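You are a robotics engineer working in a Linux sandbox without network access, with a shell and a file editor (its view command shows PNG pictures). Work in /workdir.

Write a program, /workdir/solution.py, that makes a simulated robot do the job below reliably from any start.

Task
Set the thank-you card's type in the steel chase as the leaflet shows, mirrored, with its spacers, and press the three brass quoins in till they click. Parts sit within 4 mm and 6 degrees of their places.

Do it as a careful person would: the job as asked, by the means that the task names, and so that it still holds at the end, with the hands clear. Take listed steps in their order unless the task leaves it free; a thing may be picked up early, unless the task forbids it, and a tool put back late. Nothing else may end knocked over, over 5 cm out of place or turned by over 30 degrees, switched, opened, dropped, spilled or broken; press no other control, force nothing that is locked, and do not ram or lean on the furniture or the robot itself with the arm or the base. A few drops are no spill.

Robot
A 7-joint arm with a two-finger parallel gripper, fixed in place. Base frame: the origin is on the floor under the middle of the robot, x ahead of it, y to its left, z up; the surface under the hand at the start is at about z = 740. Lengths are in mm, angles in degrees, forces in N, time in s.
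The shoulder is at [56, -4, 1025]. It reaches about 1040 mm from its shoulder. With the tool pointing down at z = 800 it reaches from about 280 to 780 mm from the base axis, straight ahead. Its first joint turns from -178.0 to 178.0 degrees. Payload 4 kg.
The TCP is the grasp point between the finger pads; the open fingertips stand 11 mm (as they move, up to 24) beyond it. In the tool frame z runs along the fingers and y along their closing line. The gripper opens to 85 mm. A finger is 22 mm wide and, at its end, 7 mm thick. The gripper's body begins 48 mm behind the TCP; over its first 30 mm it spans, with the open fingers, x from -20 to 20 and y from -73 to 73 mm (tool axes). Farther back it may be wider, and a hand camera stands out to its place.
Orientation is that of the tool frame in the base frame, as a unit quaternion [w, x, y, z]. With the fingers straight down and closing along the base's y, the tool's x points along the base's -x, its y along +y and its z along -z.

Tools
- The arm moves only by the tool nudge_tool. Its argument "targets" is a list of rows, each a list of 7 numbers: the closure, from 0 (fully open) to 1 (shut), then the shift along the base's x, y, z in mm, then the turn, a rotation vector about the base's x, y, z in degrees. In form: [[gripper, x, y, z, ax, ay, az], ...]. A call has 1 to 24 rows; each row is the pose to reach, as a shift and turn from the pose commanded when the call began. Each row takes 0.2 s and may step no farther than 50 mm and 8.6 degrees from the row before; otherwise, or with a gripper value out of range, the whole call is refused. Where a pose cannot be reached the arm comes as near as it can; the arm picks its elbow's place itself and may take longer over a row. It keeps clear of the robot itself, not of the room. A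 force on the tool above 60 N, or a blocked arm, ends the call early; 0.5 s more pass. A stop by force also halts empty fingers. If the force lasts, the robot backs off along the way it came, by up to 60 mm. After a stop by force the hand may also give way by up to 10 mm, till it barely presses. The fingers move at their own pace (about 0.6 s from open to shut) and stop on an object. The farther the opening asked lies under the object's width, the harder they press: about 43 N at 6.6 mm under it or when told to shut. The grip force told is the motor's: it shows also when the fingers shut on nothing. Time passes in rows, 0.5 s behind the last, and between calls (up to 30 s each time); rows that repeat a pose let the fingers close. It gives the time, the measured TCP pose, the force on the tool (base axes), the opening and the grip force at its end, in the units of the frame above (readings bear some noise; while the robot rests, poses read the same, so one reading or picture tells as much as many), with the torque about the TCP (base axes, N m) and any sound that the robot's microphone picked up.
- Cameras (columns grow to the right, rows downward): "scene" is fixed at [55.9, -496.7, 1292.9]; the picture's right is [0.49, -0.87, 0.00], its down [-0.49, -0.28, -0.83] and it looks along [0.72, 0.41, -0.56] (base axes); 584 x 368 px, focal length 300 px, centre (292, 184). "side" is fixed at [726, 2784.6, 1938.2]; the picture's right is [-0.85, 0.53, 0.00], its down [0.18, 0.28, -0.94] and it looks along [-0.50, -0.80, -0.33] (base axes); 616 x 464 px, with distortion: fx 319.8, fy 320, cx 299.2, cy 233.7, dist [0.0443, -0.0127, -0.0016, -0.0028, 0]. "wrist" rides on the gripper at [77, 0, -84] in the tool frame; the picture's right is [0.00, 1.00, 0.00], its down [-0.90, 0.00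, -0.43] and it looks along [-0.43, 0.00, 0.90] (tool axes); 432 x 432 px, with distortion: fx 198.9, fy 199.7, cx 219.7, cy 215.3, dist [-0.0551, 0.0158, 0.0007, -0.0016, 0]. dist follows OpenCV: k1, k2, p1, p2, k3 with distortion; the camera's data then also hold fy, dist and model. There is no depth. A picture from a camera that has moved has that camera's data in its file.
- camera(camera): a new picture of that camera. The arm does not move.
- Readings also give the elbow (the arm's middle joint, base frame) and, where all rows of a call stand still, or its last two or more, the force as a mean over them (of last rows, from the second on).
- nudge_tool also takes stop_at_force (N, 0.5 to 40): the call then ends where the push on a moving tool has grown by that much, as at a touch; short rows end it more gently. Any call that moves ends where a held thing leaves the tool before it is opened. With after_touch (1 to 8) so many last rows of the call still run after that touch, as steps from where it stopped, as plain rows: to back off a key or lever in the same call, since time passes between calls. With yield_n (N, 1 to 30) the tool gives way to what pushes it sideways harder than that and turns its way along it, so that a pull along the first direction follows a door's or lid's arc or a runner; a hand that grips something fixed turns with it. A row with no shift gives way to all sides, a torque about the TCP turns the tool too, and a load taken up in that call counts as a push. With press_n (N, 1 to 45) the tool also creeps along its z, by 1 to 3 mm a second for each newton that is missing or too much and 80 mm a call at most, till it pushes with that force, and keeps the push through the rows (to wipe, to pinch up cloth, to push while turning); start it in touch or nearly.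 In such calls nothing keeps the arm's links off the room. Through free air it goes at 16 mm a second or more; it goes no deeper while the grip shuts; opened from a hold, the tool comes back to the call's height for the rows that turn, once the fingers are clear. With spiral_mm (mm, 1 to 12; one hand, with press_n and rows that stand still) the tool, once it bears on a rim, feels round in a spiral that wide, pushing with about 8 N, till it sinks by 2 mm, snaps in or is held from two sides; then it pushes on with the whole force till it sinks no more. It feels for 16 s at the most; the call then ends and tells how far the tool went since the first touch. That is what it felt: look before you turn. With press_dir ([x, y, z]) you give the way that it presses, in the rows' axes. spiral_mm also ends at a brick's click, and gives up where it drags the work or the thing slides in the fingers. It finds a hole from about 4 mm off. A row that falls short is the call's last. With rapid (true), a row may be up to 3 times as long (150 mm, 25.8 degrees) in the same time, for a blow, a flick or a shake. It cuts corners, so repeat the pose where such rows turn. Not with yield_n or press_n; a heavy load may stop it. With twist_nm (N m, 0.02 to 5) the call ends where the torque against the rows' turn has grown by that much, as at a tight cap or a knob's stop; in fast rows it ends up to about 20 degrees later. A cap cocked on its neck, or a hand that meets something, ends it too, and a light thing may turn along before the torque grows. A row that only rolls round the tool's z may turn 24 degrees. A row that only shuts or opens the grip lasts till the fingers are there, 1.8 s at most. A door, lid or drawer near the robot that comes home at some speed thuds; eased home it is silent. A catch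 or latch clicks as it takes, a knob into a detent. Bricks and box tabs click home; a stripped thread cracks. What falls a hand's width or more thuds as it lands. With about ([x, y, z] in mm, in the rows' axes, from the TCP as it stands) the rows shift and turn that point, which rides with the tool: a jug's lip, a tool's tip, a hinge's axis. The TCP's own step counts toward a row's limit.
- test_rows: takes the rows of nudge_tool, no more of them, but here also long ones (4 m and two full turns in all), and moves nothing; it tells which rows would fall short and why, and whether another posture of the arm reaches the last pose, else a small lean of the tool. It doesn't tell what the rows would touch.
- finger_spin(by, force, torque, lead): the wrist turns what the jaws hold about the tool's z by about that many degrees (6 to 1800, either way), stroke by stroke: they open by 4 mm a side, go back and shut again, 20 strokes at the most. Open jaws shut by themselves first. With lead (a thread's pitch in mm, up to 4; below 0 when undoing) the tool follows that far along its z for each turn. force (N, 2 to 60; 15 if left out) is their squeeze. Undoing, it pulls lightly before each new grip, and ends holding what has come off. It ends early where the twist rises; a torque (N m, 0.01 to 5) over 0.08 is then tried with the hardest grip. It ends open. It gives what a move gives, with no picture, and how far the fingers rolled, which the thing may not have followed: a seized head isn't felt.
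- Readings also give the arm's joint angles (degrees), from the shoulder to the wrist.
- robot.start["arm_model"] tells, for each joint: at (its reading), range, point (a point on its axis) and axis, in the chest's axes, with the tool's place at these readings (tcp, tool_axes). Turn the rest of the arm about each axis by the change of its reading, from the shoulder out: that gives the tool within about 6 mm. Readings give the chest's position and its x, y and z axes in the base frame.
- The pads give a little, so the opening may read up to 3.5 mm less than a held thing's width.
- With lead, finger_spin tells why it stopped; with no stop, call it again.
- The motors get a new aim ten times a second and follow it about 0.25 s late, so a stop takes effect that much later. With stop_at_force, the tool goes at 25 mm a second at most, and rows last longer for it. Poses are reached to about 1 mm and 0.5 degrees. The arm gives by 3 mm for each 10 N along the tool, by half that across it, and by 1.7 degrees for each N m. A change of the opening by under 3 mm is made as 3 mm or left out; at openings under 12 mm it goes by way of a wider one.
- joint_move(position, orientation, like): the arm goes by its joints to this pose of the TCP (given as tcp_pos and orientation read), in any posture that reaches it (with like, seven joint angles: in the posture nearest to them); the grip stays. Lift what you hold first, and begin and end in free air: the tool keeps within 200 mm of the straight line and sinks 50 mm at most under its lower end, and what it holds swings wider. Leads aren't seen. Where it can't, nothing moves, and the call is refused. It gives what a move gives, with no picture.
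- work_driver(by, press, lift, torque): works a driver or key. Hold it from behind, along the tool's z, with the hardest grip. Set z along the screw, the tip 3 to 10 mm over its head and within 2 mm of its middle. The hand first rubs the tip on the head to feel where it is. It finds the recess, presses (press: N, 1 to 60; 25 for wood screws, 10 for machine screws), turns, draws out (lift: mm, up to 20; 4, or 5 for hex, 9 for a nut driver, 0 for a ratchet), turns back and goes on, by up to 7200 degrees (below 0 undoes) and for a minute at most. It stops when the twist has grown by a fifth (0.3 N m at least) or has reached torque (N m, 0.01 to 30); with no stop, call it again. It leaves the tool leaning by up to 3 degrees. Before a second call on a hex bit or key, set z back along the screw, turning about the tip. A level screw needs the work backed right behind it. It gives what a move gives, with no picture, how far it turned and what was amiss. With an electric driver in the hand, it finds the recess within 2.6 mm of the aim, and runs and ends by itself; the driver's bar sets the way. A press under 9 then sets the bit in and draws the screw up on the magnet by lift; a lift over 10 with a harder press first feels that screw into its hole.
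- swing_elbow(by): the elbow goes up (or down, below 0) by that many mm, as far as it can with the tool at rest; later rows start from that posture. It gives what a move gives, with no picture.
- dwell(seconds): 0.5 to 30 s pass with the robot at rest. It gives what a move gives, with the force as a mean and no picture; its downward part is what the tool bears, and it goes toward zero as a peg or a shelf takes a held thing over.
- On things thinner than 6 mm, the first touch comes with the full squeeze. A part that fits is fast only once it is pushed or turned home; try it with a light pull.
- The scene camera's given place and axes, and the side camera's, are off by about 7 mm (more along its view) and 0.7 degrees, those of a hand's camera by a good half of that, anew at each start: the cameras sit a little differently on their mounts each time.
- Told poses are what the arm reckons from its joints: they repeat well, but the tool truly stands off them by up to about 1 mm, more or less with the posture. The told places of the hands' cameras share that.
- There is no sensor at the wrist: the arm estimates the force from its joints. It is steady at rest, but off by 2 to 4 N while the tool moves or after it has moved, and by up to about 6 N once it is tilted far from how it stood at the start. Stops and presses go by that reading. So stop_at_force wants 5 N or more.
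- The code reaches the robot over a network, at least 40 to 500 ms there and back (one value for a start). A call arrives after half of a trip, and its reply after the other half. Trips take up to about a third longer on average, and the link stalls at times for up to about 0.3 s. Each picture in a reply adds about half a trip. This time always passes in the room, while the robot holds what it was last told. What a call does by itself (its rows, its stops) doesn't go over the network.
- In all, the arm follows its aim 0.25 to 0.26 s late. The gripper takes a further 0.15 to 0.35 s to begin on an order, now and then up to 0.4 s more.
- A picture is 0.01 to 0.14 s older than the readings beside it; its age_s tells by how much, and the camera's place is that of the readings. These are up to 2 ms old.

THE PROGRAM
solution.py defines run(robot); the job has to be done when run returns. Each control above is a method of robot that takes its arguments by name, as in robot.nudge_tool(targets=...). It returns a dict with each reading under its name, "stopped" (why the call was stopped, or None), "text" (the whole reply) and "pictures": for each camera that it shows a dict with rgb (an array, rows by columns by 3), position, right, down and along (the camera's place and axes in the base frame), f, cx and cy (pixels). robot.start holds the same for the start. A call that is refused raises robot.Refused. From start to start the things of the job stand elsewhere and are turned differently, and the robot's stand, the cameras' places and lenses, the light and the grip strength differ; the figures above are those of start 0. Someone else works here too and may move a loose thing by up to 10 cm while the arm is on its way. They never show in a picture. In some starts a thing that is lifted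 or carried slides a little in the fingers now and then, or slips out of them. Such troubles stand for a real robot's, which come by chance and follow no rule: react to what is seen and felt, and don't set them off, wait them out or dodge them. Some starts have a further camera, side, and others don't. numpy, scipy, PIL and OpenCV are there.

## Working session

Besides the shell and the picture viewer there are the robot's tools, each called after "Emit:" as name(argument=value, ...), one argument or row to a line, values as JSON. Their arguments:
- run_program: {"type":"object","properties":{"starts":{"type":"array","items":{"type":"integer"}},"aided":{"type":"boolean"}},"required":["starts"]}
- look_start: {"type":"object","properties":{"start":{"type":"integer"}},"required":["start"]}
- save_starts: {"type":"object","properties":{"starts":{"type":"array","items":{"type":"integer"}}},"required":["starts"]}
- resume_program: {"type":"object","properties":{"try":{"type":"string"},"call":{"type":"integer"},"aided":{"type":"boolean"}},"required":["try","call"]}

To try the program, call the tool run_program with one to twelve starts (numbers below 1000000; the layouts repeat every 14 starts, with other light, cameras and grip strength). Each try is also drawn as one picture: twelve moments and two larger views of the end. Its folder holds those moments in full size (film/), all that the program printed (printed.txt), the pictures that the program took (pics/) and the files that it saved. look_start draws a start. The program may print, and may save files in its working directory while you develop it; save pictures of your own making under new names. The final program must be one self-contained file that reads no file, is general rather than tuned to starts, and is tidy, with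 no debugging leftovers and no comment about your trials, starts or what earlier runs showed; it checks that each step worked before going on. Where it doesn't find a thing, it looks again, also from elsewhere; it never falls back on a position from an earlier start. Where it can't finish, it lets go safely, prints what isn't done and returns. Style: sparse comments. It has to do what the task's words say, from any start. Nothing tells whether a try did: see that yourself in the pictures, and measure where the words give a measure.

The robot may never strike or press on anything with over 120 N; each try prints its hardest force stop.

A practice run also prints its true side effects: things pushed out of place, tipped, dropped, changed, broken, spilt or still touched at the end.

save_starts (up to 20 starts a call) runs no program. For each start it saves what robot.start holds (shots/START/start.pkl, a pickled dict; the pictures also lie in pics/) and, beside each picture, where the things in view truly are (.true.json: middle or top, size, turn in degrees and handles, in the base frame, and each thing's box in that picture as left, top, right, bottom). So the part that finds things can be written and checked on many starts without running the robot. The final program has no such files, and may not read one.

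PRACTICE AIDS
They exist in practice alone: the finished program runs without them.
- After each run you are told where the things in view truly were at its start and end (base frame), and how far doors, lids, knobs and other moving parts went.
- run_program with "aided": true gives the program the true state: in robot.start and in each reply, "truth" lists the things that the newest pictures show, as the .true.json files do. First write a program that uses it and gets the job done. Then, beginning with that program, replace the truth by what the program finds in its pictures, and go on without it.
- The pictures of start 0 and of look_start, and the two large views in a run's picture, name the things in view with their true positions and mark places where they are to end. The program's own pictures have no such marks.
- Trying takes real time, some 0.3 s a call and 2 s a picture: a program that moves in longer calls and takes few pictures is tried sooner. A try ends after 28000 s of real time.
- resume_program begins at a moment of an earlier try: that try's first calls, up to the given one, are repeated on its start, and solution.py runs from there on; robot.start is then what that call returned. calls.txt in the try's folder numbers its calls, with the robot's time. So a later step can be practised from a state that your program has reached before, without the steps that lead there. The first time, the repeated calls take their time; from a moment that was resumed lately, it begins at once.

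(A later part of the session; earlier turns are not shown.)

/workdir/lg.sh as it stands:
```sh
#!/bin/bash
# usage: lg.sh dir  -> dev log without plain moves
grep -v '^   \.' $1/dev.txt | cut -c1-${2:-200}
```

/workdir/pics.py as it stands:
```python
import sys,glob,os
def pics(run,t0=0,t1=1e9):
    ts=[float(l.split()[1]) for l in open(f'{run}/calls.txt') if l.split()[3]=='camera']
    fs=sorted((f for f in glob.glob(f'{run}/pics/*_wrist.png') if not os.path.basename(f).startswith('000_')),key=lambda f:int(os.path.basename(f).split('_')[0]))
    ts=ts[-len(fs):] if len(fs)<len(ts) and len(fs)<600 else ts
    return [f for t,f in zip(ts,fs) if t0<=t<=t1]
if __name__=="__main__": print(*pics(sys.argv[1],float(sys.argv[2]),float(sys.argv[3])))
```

Emit:
run_program(
  starts=[34,35,36,37,38,39,40,41,43,44,45,46],
)

```text
start 34: the program ran to its end; ended at 913 s after 475 calls; force stops 0; side effects: none; picture: runs/026_start34/film.png
truly, at the start (base frame, mm): steel chase middle [627.0, -146.0, 749.0], turned -90.0 degrees; wide dark spacer middle [790.0, -485.0, 747.0], turned -175.0 degrees; narrow dark spacer middle [413.0, -326.0, 747.0], turned -20.0 degrees; wide pale spacer middle [757.0, -606.0, 747.0], turned -11.0 degrees; letter t type middle [709.0, 266.0, 752.0], turned -29.0 degrees; letter h type middle [526.0, 155.0, 752.0], turned -147.0 degrees; letter a type middle [665.0, 141.0, 752.0], turned -172.0 degrees; letter n type middle [525.0, 228.0, 752.0], turned -16.0 degrees; letter k type middle [522.0, 63.0, 752.0], turned 10.0 degrees; narrow pale spacer middle [640.0, -349.0, 747.0], turned -164.0 degrees; heart ornament middle [374.0, -61.0, 752.0], turned -61.0 degrees; letter y type middle [678.0, 53.0, 752.0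], turned -114.0 degrees; letter o type middle [602.0, 196.0, 752.0], turned -19.0 degrees; letter u type middle [610.0, 352.0, 752.0], turned -172.0 degrees; heart ornament middle [766.0, 19.0, 752.0], turned 171.0 degrees; narrow pale spacer middle [551.0, -543.0, 747.0], turned 5.0 degrees
truly, at the end (base frame, mm): steel chase middle [627.0, -146.0, 749.0], turned -90.0 degrees; wide dark spacer middle [628.0, -54.0, 751.0], turned 180.0 degrees; narrow dark spacer middle [627.0, -225.0, 751.0], turned 0.0 degrees; wide pale spacer middle [694.0, -142.0, 751.0], turned -90.0 degrees; letter t type middle [656.0, -203.0, 756.0], turned -90.0 degrees; letter h type middle [656.0, -174.0, 756.0], turned 90.0 degrees; letter a type middle [656.0, -141.0, 756.0], turned -90.0 degrees; letter n type middle [656.0, -110.0, 756.0], turned -90.0 degrees; letter k type middle [656.0, -80.0, 756.0], turned -90.0 degrees; narrow pale spacer middle [627.0, -141.0, 751.0], turned 90.0 degrees; heart ornament middle [597.0, -80.0, 756.0], turned -90.0 degrees; letter y type middle [597.0, -171.0, 756.0], turned -90.0 degrees; letter o type middle [597.0, -139.0, 756.0], turned -90.0 degrees; letter u type middle [597.0, -109.0, 756.0], turned -90.0 degrees; heart ornament middle [597.0, -202.0, 756.0], turned -90.0 degrees; narrow pale spacer middle [568.0, -141.0, 751.0], turned -90.0 degrees
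The form is set and its three quoins have clicked.

start 35: the program ran to its end; ended at 820 s after 510 calls; force stops 0; side effects: none; picture: runs/026_start35/film.png
truly, at the start (base frame, mm): steel chase middle [550.0, -62.0, 749.0], turned -171.0 degrees; wide dark spacer middle [639.0, -346.0, 747.0], turned -4.0 degrees; narrow dark spacer middle [606.0, -252.0, 747.0], turned 0.0 degrees; wide pale spacer middle [656.0, -566.0, 747.0], turned -107.0 degrees; letter t type middle [438.0, 412.0, 752.0], turned -67.0 degrees; letter h type middle [743.0, 392.0, 752.0], turned -12.0 degrees; letter a type middle [576.0, 193.0, 752.0], turned -158.0 degrees; letter n type middle [482.0, 259.0, 752.0], turned -175.0 degrees; letter k type middle [735.0, -144.0, 752.0], turned 148.0 degrees; narrow pale spacer middle [612.0, -292.0, 747.0], turned -1.0 degrees; heart ornament middle [769.0, 146.0, 752.0], turned 0.0 degrees; letter y type middle [781.0, 59.0, 752.0], turned -12.0 degrees; letter o type middle [585.0, 385.0, 752.0], turned 166.0 degrees; letter u type middle [494.0, 129.0, 752.0], turned 34.0 degrees; heart ornament middle [664.0, 157.0, 752.0], turned -54.0 degrees; narrow pale spacer middle [646.0, -412.0, 747.0], turned 17.0 degrees
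truly, at the end (base frame, mm): steel chase middle [550.0, -62.0, 749.0], turned -171.0 degrees; wide dark spacer middle [641.0, -49.0, 751.0], turned -81.0 degrees; narrow dark spacer middle [472.0, -76.0, 751.0], turned -81.0 degrees; wide pale spacer middle [565.0, -129.0, 751.0], turned 9.0 degrees; letter t type middle [498.0, -100.0, 756.0], turned -171.0 degrees; letter h type middle [527.0, -96.0, 756.0], turned 9.0 degrees; letter a type middle [559.0, -91.0, 756.0], turned -171.0 degrees; letter n type middle [590.0, -86.0, 756.0], turned -171.0 degrees; letter k type middle [619.0, -82.0, 756.0], turned -171.0 degrees; narrow pale spacer middle [554.0, -62.0, 751.0], turned 9.0 degrees; heart ornament middle [490.0, -42.0, 756.0], turned -171.0 degrees; letter y type middle [521.0, -37.0, 756.0], turned -171.0 degrees; letter o type middle [552.0, -32.0, 756.0], turned -171.0 degrees; letter u type middle [581.0, -28.0, 756.0], turned -171.0 degrees; heart ornament middle [610.0, -23.0, 756.0], turned -171.0 degrees; narrow pale spacer middle [545.0, -3.0, 751.0], turned 9.0 degrees
setback 206.0 the N slipped out
The form is set and its three quoins have clicked.

start 36: the program ran to its end; ended at 865 s after 489 calls; force stops 0; side effects: none; picture: runs/026_start36/film.png
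truly, at the start (base frame, mm): steel chase middle [510.0, -46.0, 749.0], turned -91.0 degrees; wide dark spacer middle [692.0, -333.0, 747.0], turned 3.0 degrees; narrow dark spacer middle [730.0, -150.0, 747.0], turned 42.0 degrees; wide pale spacer middle [650.0, -603.0, 747.0], turned -9.0 degrees; letter t type middle [576.0, 343.0, 752.0], turned -177.0 degrees; letter h type middle [361.0, 242.0, 752.0], turned -148.0 degrees; letter a type middle [682.0, 144.0, 752.0], turned 129.0 degrees; letter n type middle [676.0, 254.0, 752.0], turned 118.0 degrees; letter k type middle [507.0, 313.0, 752.0], turned 91.0 degrees; narrow pale spacer middle [774.0, -543.0, 747.0], turned -76.0 degrees; heart ornament middle [780.0, 149.0, 752.0], turned -32.0 degrees; letter y type middle [702.0, -38.0, 752.0], turned 66.0 degrees; letter o type middle [788.0, 61.0, 752.0], turned 178.0 degrees; letter u type middle [392.0, 144.0, 752.0], turned -134.0 degrees; heart ornament middle [593.0, 168.0, 752.0], turned -156.0 degrees; narrow pale spacer middle [522.0, -432.0, 747.0], turned -40.0 degrees
truly, at the end (base frame, mm): steel chase middle [510.0, -46.0, 749.0], turned -91.0 degrees; wide dark spacer middle [512.0, 46.0, 751.0], turned -1.0 degrees; narrow dark spacer middle [510.0, -125.0, 751.0], turned -1.0 degrees; wide pale spacer middle [577.0, -42.0, 751.0], turned -91.0 degrees; letter t type middle [539.0, -104.0, 756.0], turned -91.0 degrees; letter h type middle [539.0, -74.0, 756.0], turned 89.0 degrees; letter a type middle [539.0, -41.0, 756.0], turned -91.0 degrees; letter n type middle [540.0, -10.0, 756.0], turned -91.0 degrees; letter k type middle [540.0, 19.0, 756.0], turned -91.0 degrees; narrow pale spacer middle [451.0, -41.0, 751.0],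 turned -91.0 degrees; heart ornament middle [480.0, -102.0, 756.0], turned -91.0 degrees; letter y type middle [480.0, -71.0, 756.0], turned -91.0 degrees; letter o type middle [480.0, -39.0, 756.0], turned 89.0 degrees; letter u type middle [481.0, -9.0, 756.0], turned -91.0 degrees; heart ornament middle [481.0, 20.0, 756.0], turned -91.0 degrees; narrow pale spacer middle [510.0, -41.0, 751.0], turned -91.0 degrees
setback 109.6 the fingers missed the wide dark spacer
The form is set and its three quoins have clicked.

start 37: the program ran to its end; ended at 874 s after 495 calls; force stops 0; side effects: none; picture: runs/026_start37/film.png
truly, at the start (base frame, mm): steel chase middle [446.0, 41.0, 749.0], turned 3.0 degrees; wide dark spacer middle [829.0, -314.0, 747.0], turned 93.0 degrees; narrow dark spacer middle [664.0, -103.0, 747.0], turned 84.0 degrees; wide pale spacer middle [545.0, -536.0, 747.0], turned 131.0 degrees; letter t type middle [639.0, 394.0, 752.0], turned -76.0 degrees; letter h type middle [392.0, 400.0, 752.0], turned 142.0 degrees; letter a type middle [788.0, 319.0, 752.0], turned 122.0 degrees; letter n type middle [628.0, 139.0, 752.0], turned 53.0 degrees; letter k type middle [687.0, 306.0, 752.0], turned 62.0 degrees; narrow pale spacer middle [539.0, -278.0, 747.0], turned -2.0 degrees; heart ornament middle [528.0, 398.0, 752.0], turned -96.0 degrees; letter y type middle [793.0, 22.0, 752.0], turned -95.0 degrees; letter o type middle [540.0, 219.0, 752.0], turned 32.0 degrees; letter u type middle [515.0, 535.0, 752.0], turned 9.0 degrees; heart ornament middle [710.0, 166.0, 752.0], turned -166.0 degrees; narrow pale spacer middle [482.0, -218.0, 747.0], turned 17.0 degrees
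truly, at the end (base frame, mm): steel chase middle [446.0, 41.0, 749.0], turned 3.0 degrees; wide dark spacer middle [354.0, 37.0, 751.0], turned -87.0 degrees; narrow dark spacer middle [525.0, 45.0, 751.0], turned -87.0 degrees; wide pale spacer middle [438.0, 108.0, 751.0], turned -177.0 degrees; letter t type middle [501.0, 73.0, 756.0], turned 3.0 degrees; letter h type middle [472.0, 72.0, 756.0], turned -177.0 degrees; letter a type middle [440.0, 70.0, 756.0], turned 3.0 degrees; letter n type middle [408.0, 68.0, 756.0], turned 3.0 degrees; letter k type middle [379.0, 67.0, 756.0], turned 3.0 degrees; narrow pale spacer middle [441.0, 41.0, 751.0], turned 3.0 degrees; heart ornament middle [382.0, 8.0, 756.0], turned 3.0 degrees; letter y type middle [472.0, 12.0, 756.0], turned 3.0 degrees; letter o type middle [441.0, 11.0, 756.0], turned 3.0 degrees; letter u type middle [411.0, 10.0, 756.0], turned 3.0 degrees; heart ornament middle [503.0, 13.0, 756.0], turned 3.0 degrees; narrow pale spacer middle [444.0, -19.0, 751.0], turned 3.0 degrees
The form is set and its three quoins have clicked.

start 38: the program ran to its end; ended at 800 s after 481 calls; force stops 0; side effects: none; picture: runs/026_start38/film.png
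truly, at the start (base frame, mm): steel chase middle [638.0, -164.0, 749.0], turned -87.0 degrees; wide dark spacer middle [541.0, -492.0, 747.0], turned -175.0 degrees; narrow dark spacer middle [627.0, -337.0, 747.0], turned -169.0 degrees; wide pale spacer middle [705.0, -536.0, 747.0], turned 65.0 degrees; letter t type middle [526.0, 291.0, 752.0], turned -33.0 degrees; letter h type middle [707.0, 93.0, 752.0], turned -170.0 degrees; letter a type middle [642.0, 23.0, 752.0], turned 118.0 degrees; letter n type middle [509.0, 89.0, 752.0], turned 31.0 degrees; letter k type middle [418.0, -189.0, 752.0], turned 159.0 degrees; narrow pale spacer middle [432.0, -375.0, 747.0], turned 156.0 degrees; heart ornament middle [620.0, 247.0, 752.0], turned -162.0 degrees; letter y type middle [488.0, 181.0, 752.0], turned -40.0 degrees; letter o type middle [397.0, -90.0, 752.0], turned 58.0 degrees; letter u type middle [764.0, 23.0, 752.0], turned 42.0 degrees; heart ornament middle [561.0, 159.0, 752.0], turned -152.0 degrees; narrow pale spacer middle [796.0, -515.0, 747.0], turned 100.0 degrees
truly, at the end (base frame, mm): steel chase middle [638.0, -164.0, 749.0], turned -87.0 degrees; wide dark spacer middle [634.0, -72.0, 751.0], turned -177.0 degrees; narrow dark spacer middle [644.0, -243.0, 751.0], turned -177.0 degrees; wide pale spacer middle [705.0, -156.0, 751.0], turned 93.0 degrees; letter t type middle [671.0, -219.0, 756.0], turned -87.0 degrees; letter h type middle [669.0, -190.0, 756.0], turned 93.0 degrees; letter a type middle [667.0, -157.0, 756.0], turned -87.0 degrees; letter n type middle [665.0, -126.0, 756.0], turned -87.0 degrees; letter k type middle [664.0, -97.0, 756.0], turned -87.0 degrees; narrow pale spacer middle [638.0, -160.0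, 751.0], turned 93.0 degrees; heart ornament middle [612.0, -222.0, 756.0], turned -87.0 degrees; letter y type middle [610.0, -191.0, 756.0], turned -87.0 degrees; letter o type middle [608.0, -159.0, 756.0], turned -87.0 degrees; letter u type middle [606.0, -129.0, 756.0], turned -87.0 degrees; heart ornament middle [605.0, -101.0, 756.0], turned -87.0 degrees; narrow pale spacer middle [579.0, -163.0, 751.0], turned 93.0 degrees
setback 103.0 the fingers missed the wide dark spacer
The form is set and its three quoins have clicked.

start 39: the program ran to its end; ended at 1250 s after 738 calls; force stops 0; side effects: none; picture: runs/026_start39/film.png
truly, at the start (base frame, mm): steel chase middle [624.0, 99.0, 749.0], turned -90.0 degrees; wide dark spacer middle [761.0, -263.0, 747.0], turned 108.0 degrees; narrow dark spacer middle [656.0, -275.0, 747.0], turned -77.0 degrees; wide pale spacer middle [477.0, -353.0, 747.0], turned -160.0 degrees; letter t type middle [563.0, 281.0, 752.0], turned -151.0 degrees; letter h type middle [669.0, 391.0, 752.0], turned -179.0 degrees; letter a type middle [568.0, 561.0, 752.0], turned -174.0 degrees; letter n type middle [382.0, 487.0, 752.0], turned 141.0 degrees; letter k type middle [563.0, 481.0, 752.0], turned 154.0 degrees; narrow pale spacer middle [602.0, -163.0, 747.0], turned 1.0 degrees; heart ornament middle [451.0, 282.0, 752.0], turned 123.0 degrees; letter y type middle [765.0, 276.0, 752.0], turned -60.0 degrees; letter o type middle [378.0, 211.0, 752.0], turned -95.0 degrees; letter u type middle [426.0, 134.0, 752.0], turned -27.0 degrees; heart ornament middle [466.0, 357.0, 752.0], turned -47.0 degrees; narrow pale spacer middle [493.0, -228.0, 747.0], turned -11.0 degrees
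truly, at the end (base frame, mm): steel chase middle [624.0, 99.0, 749.0], turned -90.0 degrees; wide dark spacer middle [625.0, 191.0, 751.0], turned 180.0 degrees; narrow dark spacer middle [625.0, 19.0, 751.0], turned 0.0 degrees; wide pale spacer middle [692.0, 103.0, 751.0], turned -90.0 degrees; letter t type middle [654.0, 42.0, 756.0], turned -90.0 degrees; letter h type middle [654.0, 71.0, 756.0], turned -90.0 degrees; letter a type middle [654.0, 104.0, 756.0], turned -90.0 degrees; letter n type middle [654.0, 135.0, 756.0], turned 90.0 degrees; letter k type middle [654.0, 164.0, 756.0], turned -90.0 degrees; narrow pale spacer middle [624.0, 103.0, 751.0], turned 90.0 degrees; heart ornament middle [595.0, 43.0, 756.0], turned -90.0 degrees; letter y type middle [595.0, 74.0, 756.0], turned -90.0 degrees; letter o type middle [595.0, 105.0, 756.0], turned 90.0 degrees; letter u type middle [595.0, 135.0, 756.0], turned -90.0 degrees; heart ornament middle [595.0, 164.0, 756.0], turned -90.0 degrees; narrow pale spacer middle [565.0, 103.0, 751.0], turned 90.0 degrees
setback 567.4 the narrow pale spacer slipped out
setback 761.0 the quoin slipped out
Stopped: the quoin cannot be found within reach.
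Not set: quoin.

start 40: the program ran to its end; ended at 797 s after 484 calls; force stops 0; side effects: none; picture: runs/026_start40/film.png
truly, at the start (base frame, mm): steel chase middle [624.0, -101.0, 749.0], turned -90.0 degrees; wide dark spacer middle [634.0, -414.0, 747.0], turned 86.0 degrees; narrow dark spacer middle [682.0, -298.0, 747.0], turned -179.0 degrees; wide pale spacer middle [725.0, -412.0, 747.0], turned 92.0 degrees; letter t type middle [573.0, 185.0, 752.0], turned 74.0 degrees; letter h type middle [745.0, 192.0, 752.0], turned 160.0 degrees; letter a type middle [683.0, 99.0, 752.0], turned -40.0 degrees; letter n type middle [575.0, 88.0, 752.0], turned -30.0 degrees; letter k type middle [651.0, 350.0, 752.0], turned -74.0 degrees; narrow pale spacer middle [441.0, -78.0, 747.0], turned -120.0 degrees; heart ornament middle [406.0, 60.0, 752.0], turned 61.0 degrees; letter y type middle [748.0, 70.0, 752.0], turned -173.0 degrees; letter o type middle [556.0, 300.0, 752.0], turned 107.0 degrees; letter u type middle [468.0, 327.0, 752.0], turned 107.0 degrees; heart ornament middle [331.0, 16.0, 752.0], turned 115.0 degrees; narrow pale spacer middle [500.0, -327.0, 747.0], turned -25.0 degrees
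truly, at the end (base frame, mm): steel chase middle [624.0, -101.0, 749.0], turned -90.0 degrees; wide dark spacer middle [625.0, -9.0, 751.0], turned 180.0 degrees; narrow dark spacer middle [625.0, -181.0, 751.0], turned 180.0 degrees; wide pale spacer middle [692.0, -97.0, 751.0], turned 90.0 degrees; letter t type middle [653.0, -158.0, 756.0], turned -90.0 degrees; letter h type middle [653.0, -129.0, 756.0], turned 90.0 degrees; letter a type middle [654.0, -96.0, 756.0], turned -90.0 degrees; letter n type middle [654.0, -65.0, 756.0], turned -90.0 degrees; letter k type middle [654.0, -36.0, 756.0], turned -90.0 degrees; narrow pale spacer middle [565.0, -97.0, 751.0], turned 90.0 degrees; heart ornament middle [595.0, -36.0, 756.0], turned -90.0 degrees; letter y type middle [594.0, -126.0, 756.0], turned -90.0 degrees; letter o type middle [594.0, -95.0, 756.0], turned -90.0 degrees; letter u type middle [594.0, -65.0, 756.0], turned -90.0 degrees; heart ornament middle [594.0, -157.0, 756.0], turned -90.0 degrees; narrow pale spacer middle [624.0, -97.0, 751.0], turned -90.0 degrees
The form is set and its three quoins have clicked.

start 41: the program ran to its end; ended at 713 s after 464 calls; force stops 0; side effects: none; picture: runs/026_start41/film.png
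truly, at the start (base frame, mm): steel chase middle [482.0, -56.0, 749.0], turned -177.0 degrees; wide dark spacer middle [838.0, -442.0, 747.0], turned 112.0 degrees; narrow dark spacer middle [574.0, -245.0, 747.0], turned 5.0 degrees; wide pale spacer middle [663.0, -449.0, 747.0], turned 61.0 degrees; letter t type middle [712.0, 227.0, 752.0], turned -87.0 degrees; letter h type middle [571.0, 314.0, 752.0], turned -61.0 degrees; letter a type middle [730.0, 339.0, 752.0], turned 163.0 degrees; letter n type middle [540.0, 452.0, 752.0], turned -108.0 degrees; letter k type middle [780.0, 94.0, 752.0], turned 150.0 degrees; narrow pale spacer middle [381.0, -232.0, 747.0], turned 10.0 degrees; heart ornament middle [577.0, 382.0, 752.0], turned 163.0 degrees; letter y type middle [691.0, 164.0, 752.0], turned -29.0 degrees; letter o type middle [532.0, 106.0, 752.0], turned 2.0 degrees; letter u type middle [620.0, 236.0, 752.0], turned 84.0 degrees; heart ornament middle [791.0, 275.0, 752.0], turned 162.0 degrees; narrow pale spacer middle [503.0, -446.0, 747.0], turned -109.0 degrees
truly, at the end (base frame, mm): steel chase middle [482.0, -56.0, 749.0], turned -177.0 degrees; wide dark spacer middle [574.0, -52.0, 751.0], turned 93.0 degrees; narrow dark spacer middle [402.0, -62.0, 751.0], turned -87.0 degrees; wide pale spacer middle [490.0, -123.0, 751.0], turned -177.0 degrees; letter t type middle [427.0, -89.0, 756.0], turned -177.0 degrees; letter h type middle [456.0, -87.0, 756.0], turned 3.0 degrees; letter a type middle [488.0, -85.0, 756.0], turned -177.0 degrees; letter n type middle [520.0, -83.0, 756.0], turned -177.0 degrees; letter k type middle [549.0, -82.0, 756.0], turned -177.0 degrees; narrow pale spacer middle [486.0, -56.0, 751.0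], turned 3.0 degrees; heart ornament middle [545.0, -23.0, 756.0], turned -176.0 degrees; letter y type middle [455.0, -28.0, 756.0], turned -177.0 degrees; letter o type middle [486.0, -26.0, 756.0], turned 3.0 degrees; letter u type middle [516.0, -24.0, 756.0], turned -176.0 degrees; heart ornament middle [424.0, -30.0, 756.0], turned -177.0 degrees; narrow pale spacer middle [482.0, 3.0, 751.0], turned 4.0 degrees
The form is set and its three quoins have clicked.

start 43: the program ran to its end; ended at 784 s after 472 calls; force stops 0; side effects: none; picture: runs/026_start43/film.png
truly, at the start (base frame, mm): steel chase middle [624.0, -101.0, 749.0], turned -90.0 degrees; wide dark spacer middle [582.0, -426.0, 747.0], turned -180.0 degrees; narrow dark spacer middle [580.0, -281.0, 747.0], turned -175.0 degrees; wide pale spacer middle [937.0, -336.0, 747.0], turned -175.0 degrees; letter t type middle [579.0, 225.0, 752.0], turned -48.0 degrees; letter h type middle [467.0, 203.0, 752.0], turned -81.0 degrees; letter a type middle [432.0, 74.0, 752.0], turned -20.0 degrees; letter n type middle [469.0, -83.0, 752.0], turned 165.0 degrees; letter k type middle [643.0, 92.0, 752.0], turned 131.0 degrees; narrow pale spacer middle [504.0, -348.0, 747.0], turned 12.0 degrees; heart ornament middle [560.0, 115.0, 752.0], turned -46.0 degrees; letter y type middle [779.0, 80.0, 752.0], turned 154.0 degrees; letter o type middle [786.0, -35.0, 752.0], turned -127.0 degrees; letter u type middle [644.0, 311.0, 752.0], turned -89.0 degrees; heart ornament middle [448.0, -15.0, 752.0], turned -172.0 degrees; narrow pale spacer middle [687.0, -555.0, 747.0], turned 166.0 degrees
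truly, at the end (base frame, mm): steel chase middle [624.0, -101.0, 749.0], turned -90.0 degrees; wide dark spacer middle [625.0, -9.0, 751.0], turned 180.0 degrees; narrow dark spacer middle [625.0, -181.0, 751.0], turned 180.0 degrees; wide pale spacer middle [692.0, -97.0, 751.0], turned 90.0 degrees; letter t type middle [654.0, -158.0, 756.0], turned -90.0 degrees; letter h type middle [654.0, -129.0, 756.0], turned -90.0 degrees; letter a type middle [654.0, -96.0, 756.0], turned -90.0 degrees; letter n type middle [654.0, -65.0, 756.0], turned 90.0 degrees; letter k type middle [654.0, -36.0, 756.0], turned -90.0 degrees; narrow pale spacer middle [624.0, -97.0, 751.0], turned -90.0 degrees; heart ornament middle [595.0, -36.0, 756.0], turned -90.0 degrees; letter y type middle [594.0, -126.0, 756.0], turned -90.0 degrees; letter o type middle [594.0, -95.0, 756.0], turned 90.0 degrees; letter u type middle [594.0, -65.0, 756.0], turned -90.0 degrees; heart ornament middle [594.0, -157.0, 756.0], turned -90.0 degrees; narrow pale spacer middle [565.0, -97.0, 751.0], turned 90.0 degrees
The form is set and its three quoins have clicked.

start 44: the program ran to its end; ended at 772 s after 485 calls; force stops 0; side effects: none; picture: runs/026_start44/film.png
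truly, at the start (base frame, mm): steel chase middle [473.0, -94.0, 749.0], turned -5.0 degrees; wide dark spacer middle [868.0, -348.0, 747.0], turned -94.0 degrees; narrow dark spacer middle [719.0, -168.0, 747.0], turned 22.0 degrees; wide pale spacer middle [450.0, -371.0, 747.0], turned -171.0 degrees; letter t type middle [678.0, 115.0, 752.0], turned 89.0 degrees; letter h type middle [484.0, 381.0, 752.0], turned -137.0 degrees; letter a type middle [776.0, -6.0, 752.0], turned -173.0 degrees; letter n type middle [797.0, 362.0, 752.0], turned 178.0 degrees; letter k type middle [650.0, 348.0, 752.0], turned 105.0 degrees; narrow pale spacer middle [514.0, -267.0, 747.0], turned 15.0 degrees; heart ornament middle [633.0, 468.0, 752.0], turned 144.0 degrees; letter y type middle [552.0, 321.0, 752.0], turned -170.0 degrees; letter o type middle [608.0, 237.0, 752.0], turned -170.0 degrees; letter u type middle [482.0, 237.0, 752.0], turned 23.0 degrees; heart ornament middle [655.0, -67.0, 752.0], turned -130.0 degrees; narrow pale spacer middle [561.0, -473.0, 747.0], turned -17.0 degrees
truly, at the end (base frame, mm): steel chase middle [473.0, -94.0, 749.0], turned -5.0 degrees; wide dark spacer middle [381.0, -84.0, 751.0], turned -95.0 degrees; narrow dark spacer middle [552.0, -100.0, 751.0], turned -95.0 degrees; wide pale spacer middle [474.0, -26.0, 751.0], turned 175.0 degrees; letter t type middle [532.0, -69.0, 756.0], turned -5.0 degrees; letter h type middle [503.0, -67.0, 756.0], turned 175.0 degrees; letter a type middle [471.0, -64.0, 756.0], turned -5.0 degrees; letter n type middle [439.0, -61.0, 756.0], turned 175.0 degrees; letter k type middle [410.0, -58.0, 756.0], turned -5.0 degrees; narrow pale spacer middle [468.0, -93.0, 751.0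], turned -5.0 degrees; heart ornament middle [526.0, -128.0, 756.0], turned -4.0 degrees; letter y type middle [496.0, -126.0, 756.0], turned -5.0 degrees; letter o type middle [464.0, -123.0, 756.0], turned 175.0 degrees; letter u type middle [434.0, -120.0, 756.0], turned -5.0 degrees; heart ornament middle [405.0, -117.0, 756.0], turned -5.0 degrees; narrow pale spacer middle [463.0, -153.0, 751.0], turned -5.0 degrees
setback 253.6 the fingers missed the A
setback 642.9 the quoin slipped out
The form is set and its three quoins have clicked.

start 45: the program ran to its end; ended at 822 s after 482 calls; force stops 0; side effects: none; picture: runs/026_start45/film.png
truly, at the start (base frame, mm): steel chase middle [452.0, -22.0, 749.0], turned -178.0 degrees; wide dark spacer middle [579.0, -302.0, 747.0], turned -11.0 degrees; narrow dark spacer middle [712.0, -150.0, 747.0], turned 3.0 degrees; wide pale spacer middle [771.0, -400.0, 747.0], turned 33.0 degrees; letter t type middle [754.0, 112.0, 752.0], turned 108.0 degrees; letter h type middle [599.0, 272.0, 752.0], turned -109.0 degrees; letter a type middle [801.0, -3.0, 752.0], turned 140.0 degrees; letter n type middle [788.0, 180.0, 752.0], turned -151.0 degrees; letter k type middle [510.0, 161.0, 752.0], turned -83.0 degrees; narrow pale spacer middle [607.0, -216.0, 747.0], turned 9.0 degrees; heart ornament middle [582.0, 156.0, 752.0], turned -58.0 degrees; letter y type middle [585.0, 437.0, 752.0], turned 122.0 degrees; letter o type middle [443.0, 374.0, 752.0], turned 93.0 degrees; letter u type middle [440.0, 472.0, 752.0], turned 68.0 degrees; heart ornament middle [414.0, 273.0, 752.0], turned -152.0 degrees; narrow pale spacer middle [590.0, -400.0, 747.0], turned 8.0 degrees
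truly, at the end (base frame, mm): steel chase middle [452.0, -22.0, 749.0], turned -178.0 degrees; wide dark spacer middle [544.0, -20.0, 751.0], turned -88.0 degrees; narrow dark spacer middle [372.0, -26.0, 751.0], turned -88.0 degrees; wide pale spacer middle [458.0, -89.0, 751.0], turned 2.0 degrees; letter t type middle [396.0, -53.0, 756.0], turned -178.0 degrees; letter h type middle [425.0, -52.0, 756.0], turned -178.0 degrees; letter a type middle [457.0, -51.0, 756.0], turned -178.0 degrees; letter n type middle [489.0, -50.0, 756.0], turned -178.0 degrees; letter k type middle [518.0, -49.0, 756.0], turned -178.0 degrees; narrow pale spacer middle [456.0, -22.0, 751.0], turned 2.0 degrees; heart ornament middle [395.0, 6.0, 756.0], turned -178.0 degrees; letter y type middle [425.0, 7.0, 756.0], turned -178.0 degrees; letter o type middle [457.0, 8.0, 756.0], turned 2.0 degrees; letter u type middle [487.0, 9.0, 756.0], turned -178.0 degrees; heart ornament middle [516.0, 10.0, 756.0], turned -178.0 degrees; narrow pale spacer middle [454.0, 37.0, 751.0], turned 2.0 degrees
setback 107.5 the arm stopped: stopped in row 6: the force on the tool changed by as much as was asked; 
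The form is set and its three quoins have clicked.

start 46: the program ran to its end; ended at 747 s after 461 calls; force stops 0; side effects: none; picture: runs/026_start46/film.png
truly, at the start (base frame, mm): steel chase middle [624.0, -151.0, 749.0], turned -90.0 degrees; wide dark spacer middle [598.0, -441.0, 747.0], turned 3.0 degrees; narrow dark spacer middle [647.0, -308.0, 747.0], turned 3.0 degrees; wide pale spacer middle [519.0, -682.0, 747.0], turned 29.0 degrees; letter t type middle [634.0, 210.0, 752.0], turned 178.0 degrees; letter h type middle [373.0, 109.0, 752.0], turned 40.0 degrees; letter a type middle [654.0, 304.0, 752.0], turned 90.0 degrees; letter n type middle [780.0, 101.0, 752.0], turned 27.0 degrees; letter k type middle [593.0, 92.0, 752.0], turned -1.0 degrees; narrow pale spacer middle [598.0, -374.0, 747.0], turned -10.0 degrees; heart ornament middle [443.0, 39.0, 752.0], turned 18.0 degrees; letter y type middle [444.0, -71.0, 752.0], turned 171.0 degrees; letter o type middle [694.0, 88.0, 752.0], turned 84.0 degrees; letter u type middle [474.0, 122.0, 752.0], turned -83.0 degrees; heart ornament middle [573.0, 210.0, 752.0], turned 149.0 degrees; narrow pale spacer middle [395.0, -314.0, 747.0], turned -114.0 degrees
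truly, at the end (base frame, mm): steel chase middle [624.0, -151.0, 749.0], turned -90.0 degrees; wide dark spacer middle [625.0, -59.0, 751.0], turned 0.0 degrees; narrow dark spacer middle [625.0, -231.0, 751.0], turned 0.0 degrees; wide pale spacer middle [692.0, -147.0, 751.0], turned -90.0 degrees; letter t type middle [653.0, -208.0, 756.0], turned -90.0 degrees; letter h type middle [654.0, -179.0, 756.0], turned -90.0 degrees; letter a type middle [654.0, -146.0, 756.0], turned -90.0 degrees; letter n type middle [654.0, -115.0, 756.0], turned -90.0 degrees; letter k type middle [654.0, -86.0, 756.0], turned -90.0 degrees; narrow pale spacer middle [624.0, -147.0, 751.0], turned -90.0 degrees; heart ornament middle [595.0, -86.0, 756.0], turned -90.0 degrees; letter y type middle [594.0, -176.0, 756.0], turned -90.0 degrees; letter o type middle [594.0, -145.0, 756.0], turned 90.0 degrees; letter u type middle [595.0, -115.0, 756.0], turned -90.0 degrees; heart ornament middle [594.0, -207.0, 756.0], turned -90.0 degrees; narrow pale spacer middle [565.0, -147.0, 751.0], turned -90.0 degrees
The form is set and its three quoins have clicked.
```

```bash
cd /workdir && ./lg.sh runs/026_start39 170 | grep -A70 "SETBACK 761" | head -120
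```

```text
SETBACK 761 the quoin slipped out 
examine [ 638. -292.] 0  spots [[641 -335]]
examine [ 641. -335.] 0  spots [[641 -334]]
examine [ 641. -334.] 0  spots [[640 -337]]
examine [ 640. -337.] 0  spots [[638 -334]]
examine [ 638. -334.] 0  spots [[640 -332]]
examine [ 640. -332.] 0  spots [[642 -334]]
examine [ 642. -334.] 0  spots [[643 -335]]
   locate 6 quoin 2.14
examine [624.  99.] 0  spots 
examine [624.  99.] 0  spots 
examine [624.  99.] 0  spots 
examine [624.  99.] 0  spots 
examine [624.  99.] 0  spots 
examine [624.  99.] 0  spots 
stock 0  spots [[907 316] [924 483] [990 -397] [890 63] [1019 -372] [967 -357] [933 -249] [640 -335] [873 -10]]
examine [ 640. -335.] 0  spots [[641 -334]]
examine [ 641. -334.] 0  spots [[639 -337]]
examine [ 639. -337.] 0  spots [[639 -334]]
examine [ 639. -334.] 0  spots [[640 -332]]
examine [ 640. -332.] 0  spots [[642 -334]]
examine [ 642. -334.] 0  spots [[642 -335]]
   locate 6 quoin 2.17
examine [624.  99.] 0  spots 
examine [624.  99.] 0  spots 
examine [624.  99.] 0  spots 
examine [624.  99.] 0  spots 
examine [624.  99.] 0  spots 
examine [624.  99.] 0  spots 
stock 0  spots [[866 351] [875 190] [907 482] [867 72] [984 -379] [910 -48] [641 -333] [921 -254]]
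examine [ 641. -333.] 0  spots [[641 -334]]
examine [ 641. -334.] 0  spots [[639 -337]]
examine [ 639. -337.] 0  spots [[638 -333]]
examine [ 638. -333.] 0  spots [[640 -332]]
examine [ 640. -332.] 0  spots [[641 -334]]
examine [ 641. -334.] 0  spots [[643 -335]]
   locate 6 quoin 2.11
examine [866. 351.] 0  spots [[866 351] [875 190] [882 255] [911 483]]
examine [866. 351.] 0  spots [[866 351] [875 190] [882 255] [887 311] [912 479]]
examine [866. 351.] 0  spots [[866 351] [875 190] [882 255] [887 311] [890 284] [913 486]]
examine [866. 351.] 0  spots [[866 351] [875 190] [882 255] [887 311] [890 284] [913 486]]
examine [866. 351.] 0  spots [[866 351] [875 190] [882 255] [887 311] [890 284] [913 486]]
examine [866. 351.] 0  spots [[866 351] [875 190] [882 255] [887 311] [887 271] [906 473]]
examine [ 921. -254.] 0  spots [[984 -379] [921 -254] [993 -398] [952 -64]]
examine [ 921. -254.] 0  spots [[984 -379] [921 -254] [993 -398] [952 -64] [938 -239]]
examine [ 938. -239.] 0  spots [[984 -379] [910 -48] [921 -254] [938 -239] [992 -399] [953 -61]]
examine [ 938. -239.] 0  spots [[910 -48] [921 -254] [938 -239] [992 -399] [953 -61] [997 -377]]
examine [ 938. -239.] 0  spots [[910 -48] [938 -239] [992 -399] [953 -61] [992 -365] [927 -256]]
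examine [ 927. -256.] 0  spots [[992 -399] [953 -61] [978 -366] [936 -248]]
examine [906. 473.] 0  spots [[866 351] [887 311] [916 342] [915 483]]
examine [915. 483.] 0  spots [[866 351] [887 311] [916 342] [896 352] [913 473]]
examine [913. 473.] 0  spots [[866 351] [887 311] [896 352] [903 335] [915 481]]
examine [915. 481.] 0  spots [[866 351] [887 311] [896 352] [903 335] [915 491]]
examine [915. 491.] 0  spots [[866 351] [887 311] [896 352] [903 335] [900 299] [915 492]]
examine [915. 492.] 0  spots [[866 351] [896 352] [903 335] [892 307] [911 484]]
examine [953. -61.] 0  spots [[867 72] [898 -1] [953 -61] [913 -50] [938 -237] [897 55]]
examine [953. -61.] 0  spots [[867 72] [898 -1] [953 -61] [913 -50] [897 55] [939 -241]]
examine [953. -61.] 0  spots [[867 72] [898 -1] [953 -61] [913 -50] [897 55] [938 -239]]
examine [953. -61.] 0  spots [[867 72] [953 -61] [913 -50] [897 55] [938 -238] [900 -7]]
examine [953. -61.] 0  spots [[867 72] [913 -50] [897 55] [900 -7] [940 -229] [951 -59] [867 13]]
examine [951. -59.] 0  spots [[867 72] [913 -50] [897 55] [900 -7] [940 -229] [951 -59] [867 13] [941 -247] [897 15]]
   locate 4 quoin 67.87
stock 0  spots [[898 268] [928 482] [873 122] [991 -395] [936 -245] [893 5] [988 -355] [641 -334] [859 -54]]
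examine [ 641. -334.] 0  spots [[641 -334]]
examine [ 641. -334.] 0  spots [[640 -337]]
examine [ 640. -337.] 0  spots [[639 -334]]
examine [ 639. -334.] 0  spots [[640 -332]]
examine [ 640. -332.] 0  spots [[641 -334]]
examine [ 641. -334.] 0  spots [[643 -335]]
   locate 6 quoin 2.14
examine [859. -54.] 0  spots [[873 122] [893 5] [859 -54] [895 53]]
```

```bash
cd /workdir && wc -l src/*.py && tail -5 runs/026_start39/printed.txt && ls runs/026_start39 | head -30
```

```text
   239 src/a_model.py
   653 src/b_vision.py
   206 src/c_arm.py
   139 src/d_bench.py
   102 src/dev.py
   188 src/e_plan.py
   193 src/f_look.py
   400 src/g_job.py
  2120 total
setback 567.4 the narrow pale spacer slipped out
setback 761.0 the quoin slipped out
Stopped: the quoin cannot be found within reach.
Not set: quoin.
calls.txt
ck0.pkl
ck1.pkl
ck10.pkl
ck11.pkl
ck12.pkl
ck13.pkl
ck14.pkl
ck15.pkl
ck16.pkl
ck17.pkl
ck2.pkl
ck3.pkl
ck4.pkl
ck5.pkl
ck6.pkl
ck7.pkl
ck8.pkl
ck9.pkl
dev.txt
film
film.png
pics
printed.txt
solution.py
```

```bash
cd /workdir && ./lg.sh runs/026_start39 200 | grep -B25 "SETBACK 761" | head -60; cat src/f_look.py
```

```text
press 12 -1.2 [-3.2 -3 23.3] True
===== quoin 693.3
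grasp quoin [762.53 -85.15] 59.57 tilt 0 score 0.97 exact True cost 4.64 tilt 0 roll 66.47 skew 0 w 22 open 36 room 16
   refit quoin [-0.76 -0.87] 0.42 1 1 1
grasp quoin [762.89 -86.25] 60 tilt 0 score 0.87 exact True cost 4.14 tilt 0 roll 66.99 skew 0 w 22 open 36 room 16
closed 22 22
gripped [-0.33 -0.1] -0.58 1
   follow [-0.13 -0] 0.12 1
part at [0.5 -0.16 10.54] [-0.25 -0.19 -0.17] F [0.1 2.4 0.7]
   follow [-0.62 -0.08] -0.03 0.98
   measure quoin 0 0 [0.59 0.43 0] 1.33 0.87
touch 1.46 [0.3 2.6 2.6]
press 9 -0.6 [-4.1 2.8 19] False
press 12 -1.5 [-3.9 1.5 24.4] True
===== quoin 728.5
grasp quoin [695.45 -415.49] 59.61 tilt 0 score 0.96 exact False cost 35.2 tilt 15 roll 2.76 skew 0 w 56 open 70 room 100
   refit quoin [0.11 -0.69] 0.24 1 1 1
grasp quoin [696.1 -415.74] 59.85 tilt 0 score 1 exact False cost 33.2 tilt 15 roll 2.99 skew 0 w 56 open 70 room 100
closed 56 56
laid [615.21 -375.69 747.85] 0.15
grasp quoin [615.21 -375.69] 56.24 tilt 0 score 0.8 exact True cost 6 tilt 0 roll -89.68 skew 0 w 22 open 36 room 100
   refit quoin [-0.26 0.03] -0.72 1 1 1
grasp quoin [615.04 -375.88] 55.52 tilt 0 score 0.92 exact True cost 4.53 tilt 0 roll -90.39 skew 0 w 22 open 36 room 100
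closed 22 22
gripped [0.04 -0.02] -0.34 1
SETBACK 761 the quoin slipped out 
# ---------------------------------------------------------------- looking round

SURVEY = ((410, 12, (0, 30, 60)), (590, 22, (52,)), (640, 35, (30,)), (590, 22, (4,)), (730, 35, (-14, -40)),
          (590, 22, (-52, -26)), (410, 12, (-60, -30)))   # the camera's radius and tilt, and its bearings
FRONT_EDGE = (340, 0, (-40, -13, 13, 40))


class Scout:
    """Moves the hand over the table and keeps the bench's picture of it up to date."""

    def __init__(self, robot):
        self.arm, self.bench = Arm(robot), Bench()
        self.plan = Planner(self.arm, self.bench)
        self.mount = np.zeros(6)
        self.surveys = 0
        self.examined = []

    def look(self):
        view = View(self.arm.picture(), self.arm.width, self.mount)
        if self.arm.held:
            view.hide(self.arm.held.moved(self.arm.pose))
        return view

    def travel(self, goal):
        arm, bench = self.arm, self.bench
        if arm.flipped and not arm.held:
            self.go_home()
        points = np.vstack([hand_shape(round(arm.opening)), *([arm.held.corners] if arm.held else [])])
        lowest = min((points @ pose[2, :3]).min() for pose in (arm.aim, goal))
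        clear = max([bench.table + (CARRY if arm.held else 60), *(part.top + 12 for part in bench.loose)])
        arm.travel(goal, clear - lowest, lambda pose: bench.passing_cost(pose, arm.held))

    def go_home(self):
        """Draws the hand up and in, and there brings the arm into a plain posture."""
        arm, table = self.arm, self.bench.table
        radius, bearing = arm.polar(arm.aim[:3, 3])
        raised = shifted(arm.aim, max(0, table + 90 - arm.lowest_tip(arm.aim)) * UP)
        arm.move(raised, frame(arm.spot(min(radius, 520), bearing, table + 260), arm.aim[:3, :3]), step=30)
        bearing = np.clip(bearing, -40, 40)
        arm.unwind(frame(arm.spot(420, bearing, table + 260), hand(bearing, 10)))

    def view_from(self, point, height, heading, tilt):
        pose = hand_at([point[0], point[1], self.bench.table + height], hand(heading, tilt), CAMERA_AT)
        while self.arm.stretch(pose) > WRIST_REACH[1]:
            pose = shifted(pose, -10 * along(self.arm.polar(point)[1]))
        self.travel(pose)
        return self.look()

    def views_of(self, point, first=None):
        """Looks at a point from one side after another, for as long as views are asked for."""
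        if first is not None:
            self.travel(first)
            yield self.look()
        self.arm.opening = 14
        for pose in self.plan.stands(point):
            self.travel(pose)
            yield self.look()

    def survey(self):
        self.arm.opening = 14
        offset = (0, 9, -9)[self.surveys % 3]
        rings = (*SURVEY, FRONT_EDGE) if self.surveys else SURVEY
        self.surveys += 1
        return [self.view_from(self.arm.spot(radius, bearing + offset, 0), 300, bearing + offset, tilt)
                for radius, tilt, bearings in rings for bearing in bearings]

    def chase_views(self, chase, stands):
        bearing = self.arm.polar(chase[:3, 3])[1]
        return [self.view_from(chase[:3, 3], height, bearing + roll, tilt) for roll, tilt, height in stands]

    def touch(self, point, heading, opening=0, above=14):
        """How far above a point the fingertips meet something. They stay in touch."""
        arm = self.arm
        arm.opening = opening
        pose = hand_at(point, hand(heading), fingertip(opening) * UP)
        self.travel(shifted(pose, (above + 8) * UP))
        arm.go(shifted(pose, above * UP))
        if not arm.move(shifted(pose, -9 * UP), step=1.2, stop_at_force=6):
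            raise Setback("the fingertips met nothing")
        log("touch", arm.pose[2, 3] - pose[2, 3], arm.force)  #dev
        return arm.pose[2, 3] - pose[2, 3]

    def take_bearings(self):
        """Finds the chase, the camera's true place, the table's height and the loose parts."""
        arm, bench = self.arm, self.bench
        survey = self.survey()
        rough = search_chase(survey, bench.table)
        if rough is None:
            raise Setback("the chase is not in sight")
        views = self.chase_views(rough, ((-110, 10, 230), (-40, 0, 180), (20, 20, 260), (110, 5, 200)))
        chase, mount, share = max((calibrate(views, rough @ flat(0, 0, 0, a), self.mount) for a in (0, 180)),
                                  key=lambda result: result[2])
        log("chase", chase[:3, 3], yaw_of(chase), mount, share)  #dev
        if share < 0.85:
            raise Setback("the chase does not match")
        rise = self.touch(apply(chase, FLOOR * UP), arm.polar(chase[:3, 3])[1], 14, 8)
        arm.go(shifted(arm.aim, 30 * UP))
        if abs(rise) > 5:
            raise Setback("the chase's floor is not where it seemed")
        bench.table = chase[2, 3] + rise
        views += [v for v in survey if v.sees(apply(chase, CHASE_OUTLINE[:, :3])).mean() > 0.3]
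        bench.chase, self.mount, _ = calibrate(views, chase, mount, bench.table, (3, 2, 1.5))
        log("chase", bench.chase[:3, 3], yaw_of(bench.chase), self.mount, bench.table)  #dev
        self.take_stock_of([View(v.picture, 14, self.mount) for v in survey])

    def take_stock_of(self, survey):
        bench = self.bench
        bench.mat = Mat(survey, bench.table)
        bench.mat.discount([Part(CHASE, bench.chase)])
        bench.loose, bench.spots, bench.refuted, self.examined = [], [], [], []
        for view in survey:
            bench.take_stock(view, in_chase=self.surveys > 1)
        log_stock(self)  #dev

    def follow_chase(self, view):
        """Corrects the chase's pose. Where a view does not bear it out, it is sought from higher up."""
        bench, was = self.bench, self.arm.aim
        chase, share = fit_chase(view, bench.chase, bench.placed)
        log("   follow", bench.local(chase)[:2, 3], yaw_of(bench.local(chase)), share)  #dev
        if share > 0.6:
            return bench.move_chase(chase)
        views = self.chase_views(bench.chase, ((-30, 10, 230), (30, 10, 230)))
        starts = [bench.chase]
        if (rough := search_chase(views, bench.table)) is not None:
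            starts += [rough, rough @ flat(0, 0, 0, 180)]
        fits = [fit_chase(v, start, bench.placed, (9, 6, 3, 2, 1.5), 0.2) for v in views for start in starts]
        chase, share = max(fits, key=lambda result: result[1] - 0.2 * (abs(yaw_of(bench.local(result[0]))) > 90))
        log("chase again", bench.local(chase)[:2, 3], yaw_of(bench.local(chase)), share)  #dev
        if share < 0.7:
            raise Setback("the chase is not in sight")
        moved = apart(chase[:3, 3], bench.chase[:3, 3]) > 3 or angle_between(chase, bench.chase) > 2
        bench.move_chase(chase)
        if moved:
            raise Setback("the chase has moved")
        self.travel(was)

    def examine(self, spot, kind):
        """Looks at a spot from one side after another, till the part is found or there is nothing to explain."""
        bench, views = self.bench, []
        for view in self.views_of(spot):
            views.append(view)
            bench.take_stock(view, in_chase=bench.to_chase(spot) < 150)
            log_stock(self, spot)  #dev
            near = [s for s in bench.spots if apart(s, spot) < 30]
            if bench.missing(kind) <= 0 or not near and bench.to_chase(spot) > 40:
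                return
            spot = near[-1] if near else spot
        self.examined.append(spot)
        kinds = [kind for kind in dict.fromkeys(slot.kind for slot in FORM) if bench.missing(kind) > 0]
        finders = [lambda: locate(views, spot, kinds, bench.parts, bench.levels(spot))]
        gap = min([bench.to_chase(spot), *(p.gap_to(spot) for p in bench.loose)]) - kind.size[0] / 2
        if gap < 30:
            finders.insert(int(gap > 0), lambda: locate_on_top(views, spot, kinds, bench.top_at))
        for finder in finders if len(views) > 1 else ():
            if (part := finder()) and bench.could_rest(part):
                log("located", part.kind.name, part.at, part.pose[:3, 2], "low", part.corners[:, 2].min() - bench.table)  #dev
                bench.replace(None, part)
                return bench.tidy_spots()

    def search(self, kind, near=None):
        """Examines the spots while a part of this kind is unaccounted for. The leaflet's pictures make false ones."""
        bench = self.bench
        middle = apply(bench.chase, RIM * UP)

        def unlikeliness(spot):
            to_tall = bench.mat.read(bench.mat.to_tall, spot)
            if near is not None:
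                return apart(spot, near) + 150 * (to_tall < 5)
            return 100 - min(to_tall, 100) + 200 * (to_tall < 15 and self.surveys < 3) + 150 * (spot is middle)

        for _ in range(5):
            spots = [s for s in (*bench.spots, middle)
                     if unlikeliness(s) < 260 and all(apart(s, e) > 35 for e in self.examined)]
            if bench.missing(kind) <= 0 or not spots:
                return
            self.examine(min(spots, key=unlikeliness), kind)

    def seek(self, part):
        """Looks for a part that has left the place where it was last known."""
        self.bench.doubt(part)
        self.bench.refuted.append(part)
        self.examined = []
        self.search(part.kind, part.at)

    def find(self, kind):
        """The loose parts of a kind; with none to be found, it looks all round again."""
        while True:
            self.search(kind)
            if parts := [p for p in self.bench.loose if p.kind is kind]:
                return parts
            if self.surveys > 3:
                raise Unfinished(f"the {kind.name} cannot be found within reach")
            self.take_stock_of(self.survey())
```

```bash
cd /workdir && python3 pics.py runs/026_start39 755 790
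```

```text
runs/026_start39/pics/516_wrist.png runs/026_start39/pics/521_wrist.png runs/026_start39/pics/523_wrist.png runs/026_start39/pics/525_wrist.png runs/026_start39/pics/527_wrist.png runs/026_start39/pics/530_wrist.png runs/026_start39/pics/532_wrist.png runs/026_start39/pics/534_wrist.png runs/026_start39/pics/536_wrist.png runs/026_start39/pics/538_wrist.png runs/026_start39/pics/540_wrist.png runs/026_start39/pics/542_wrist.png
```

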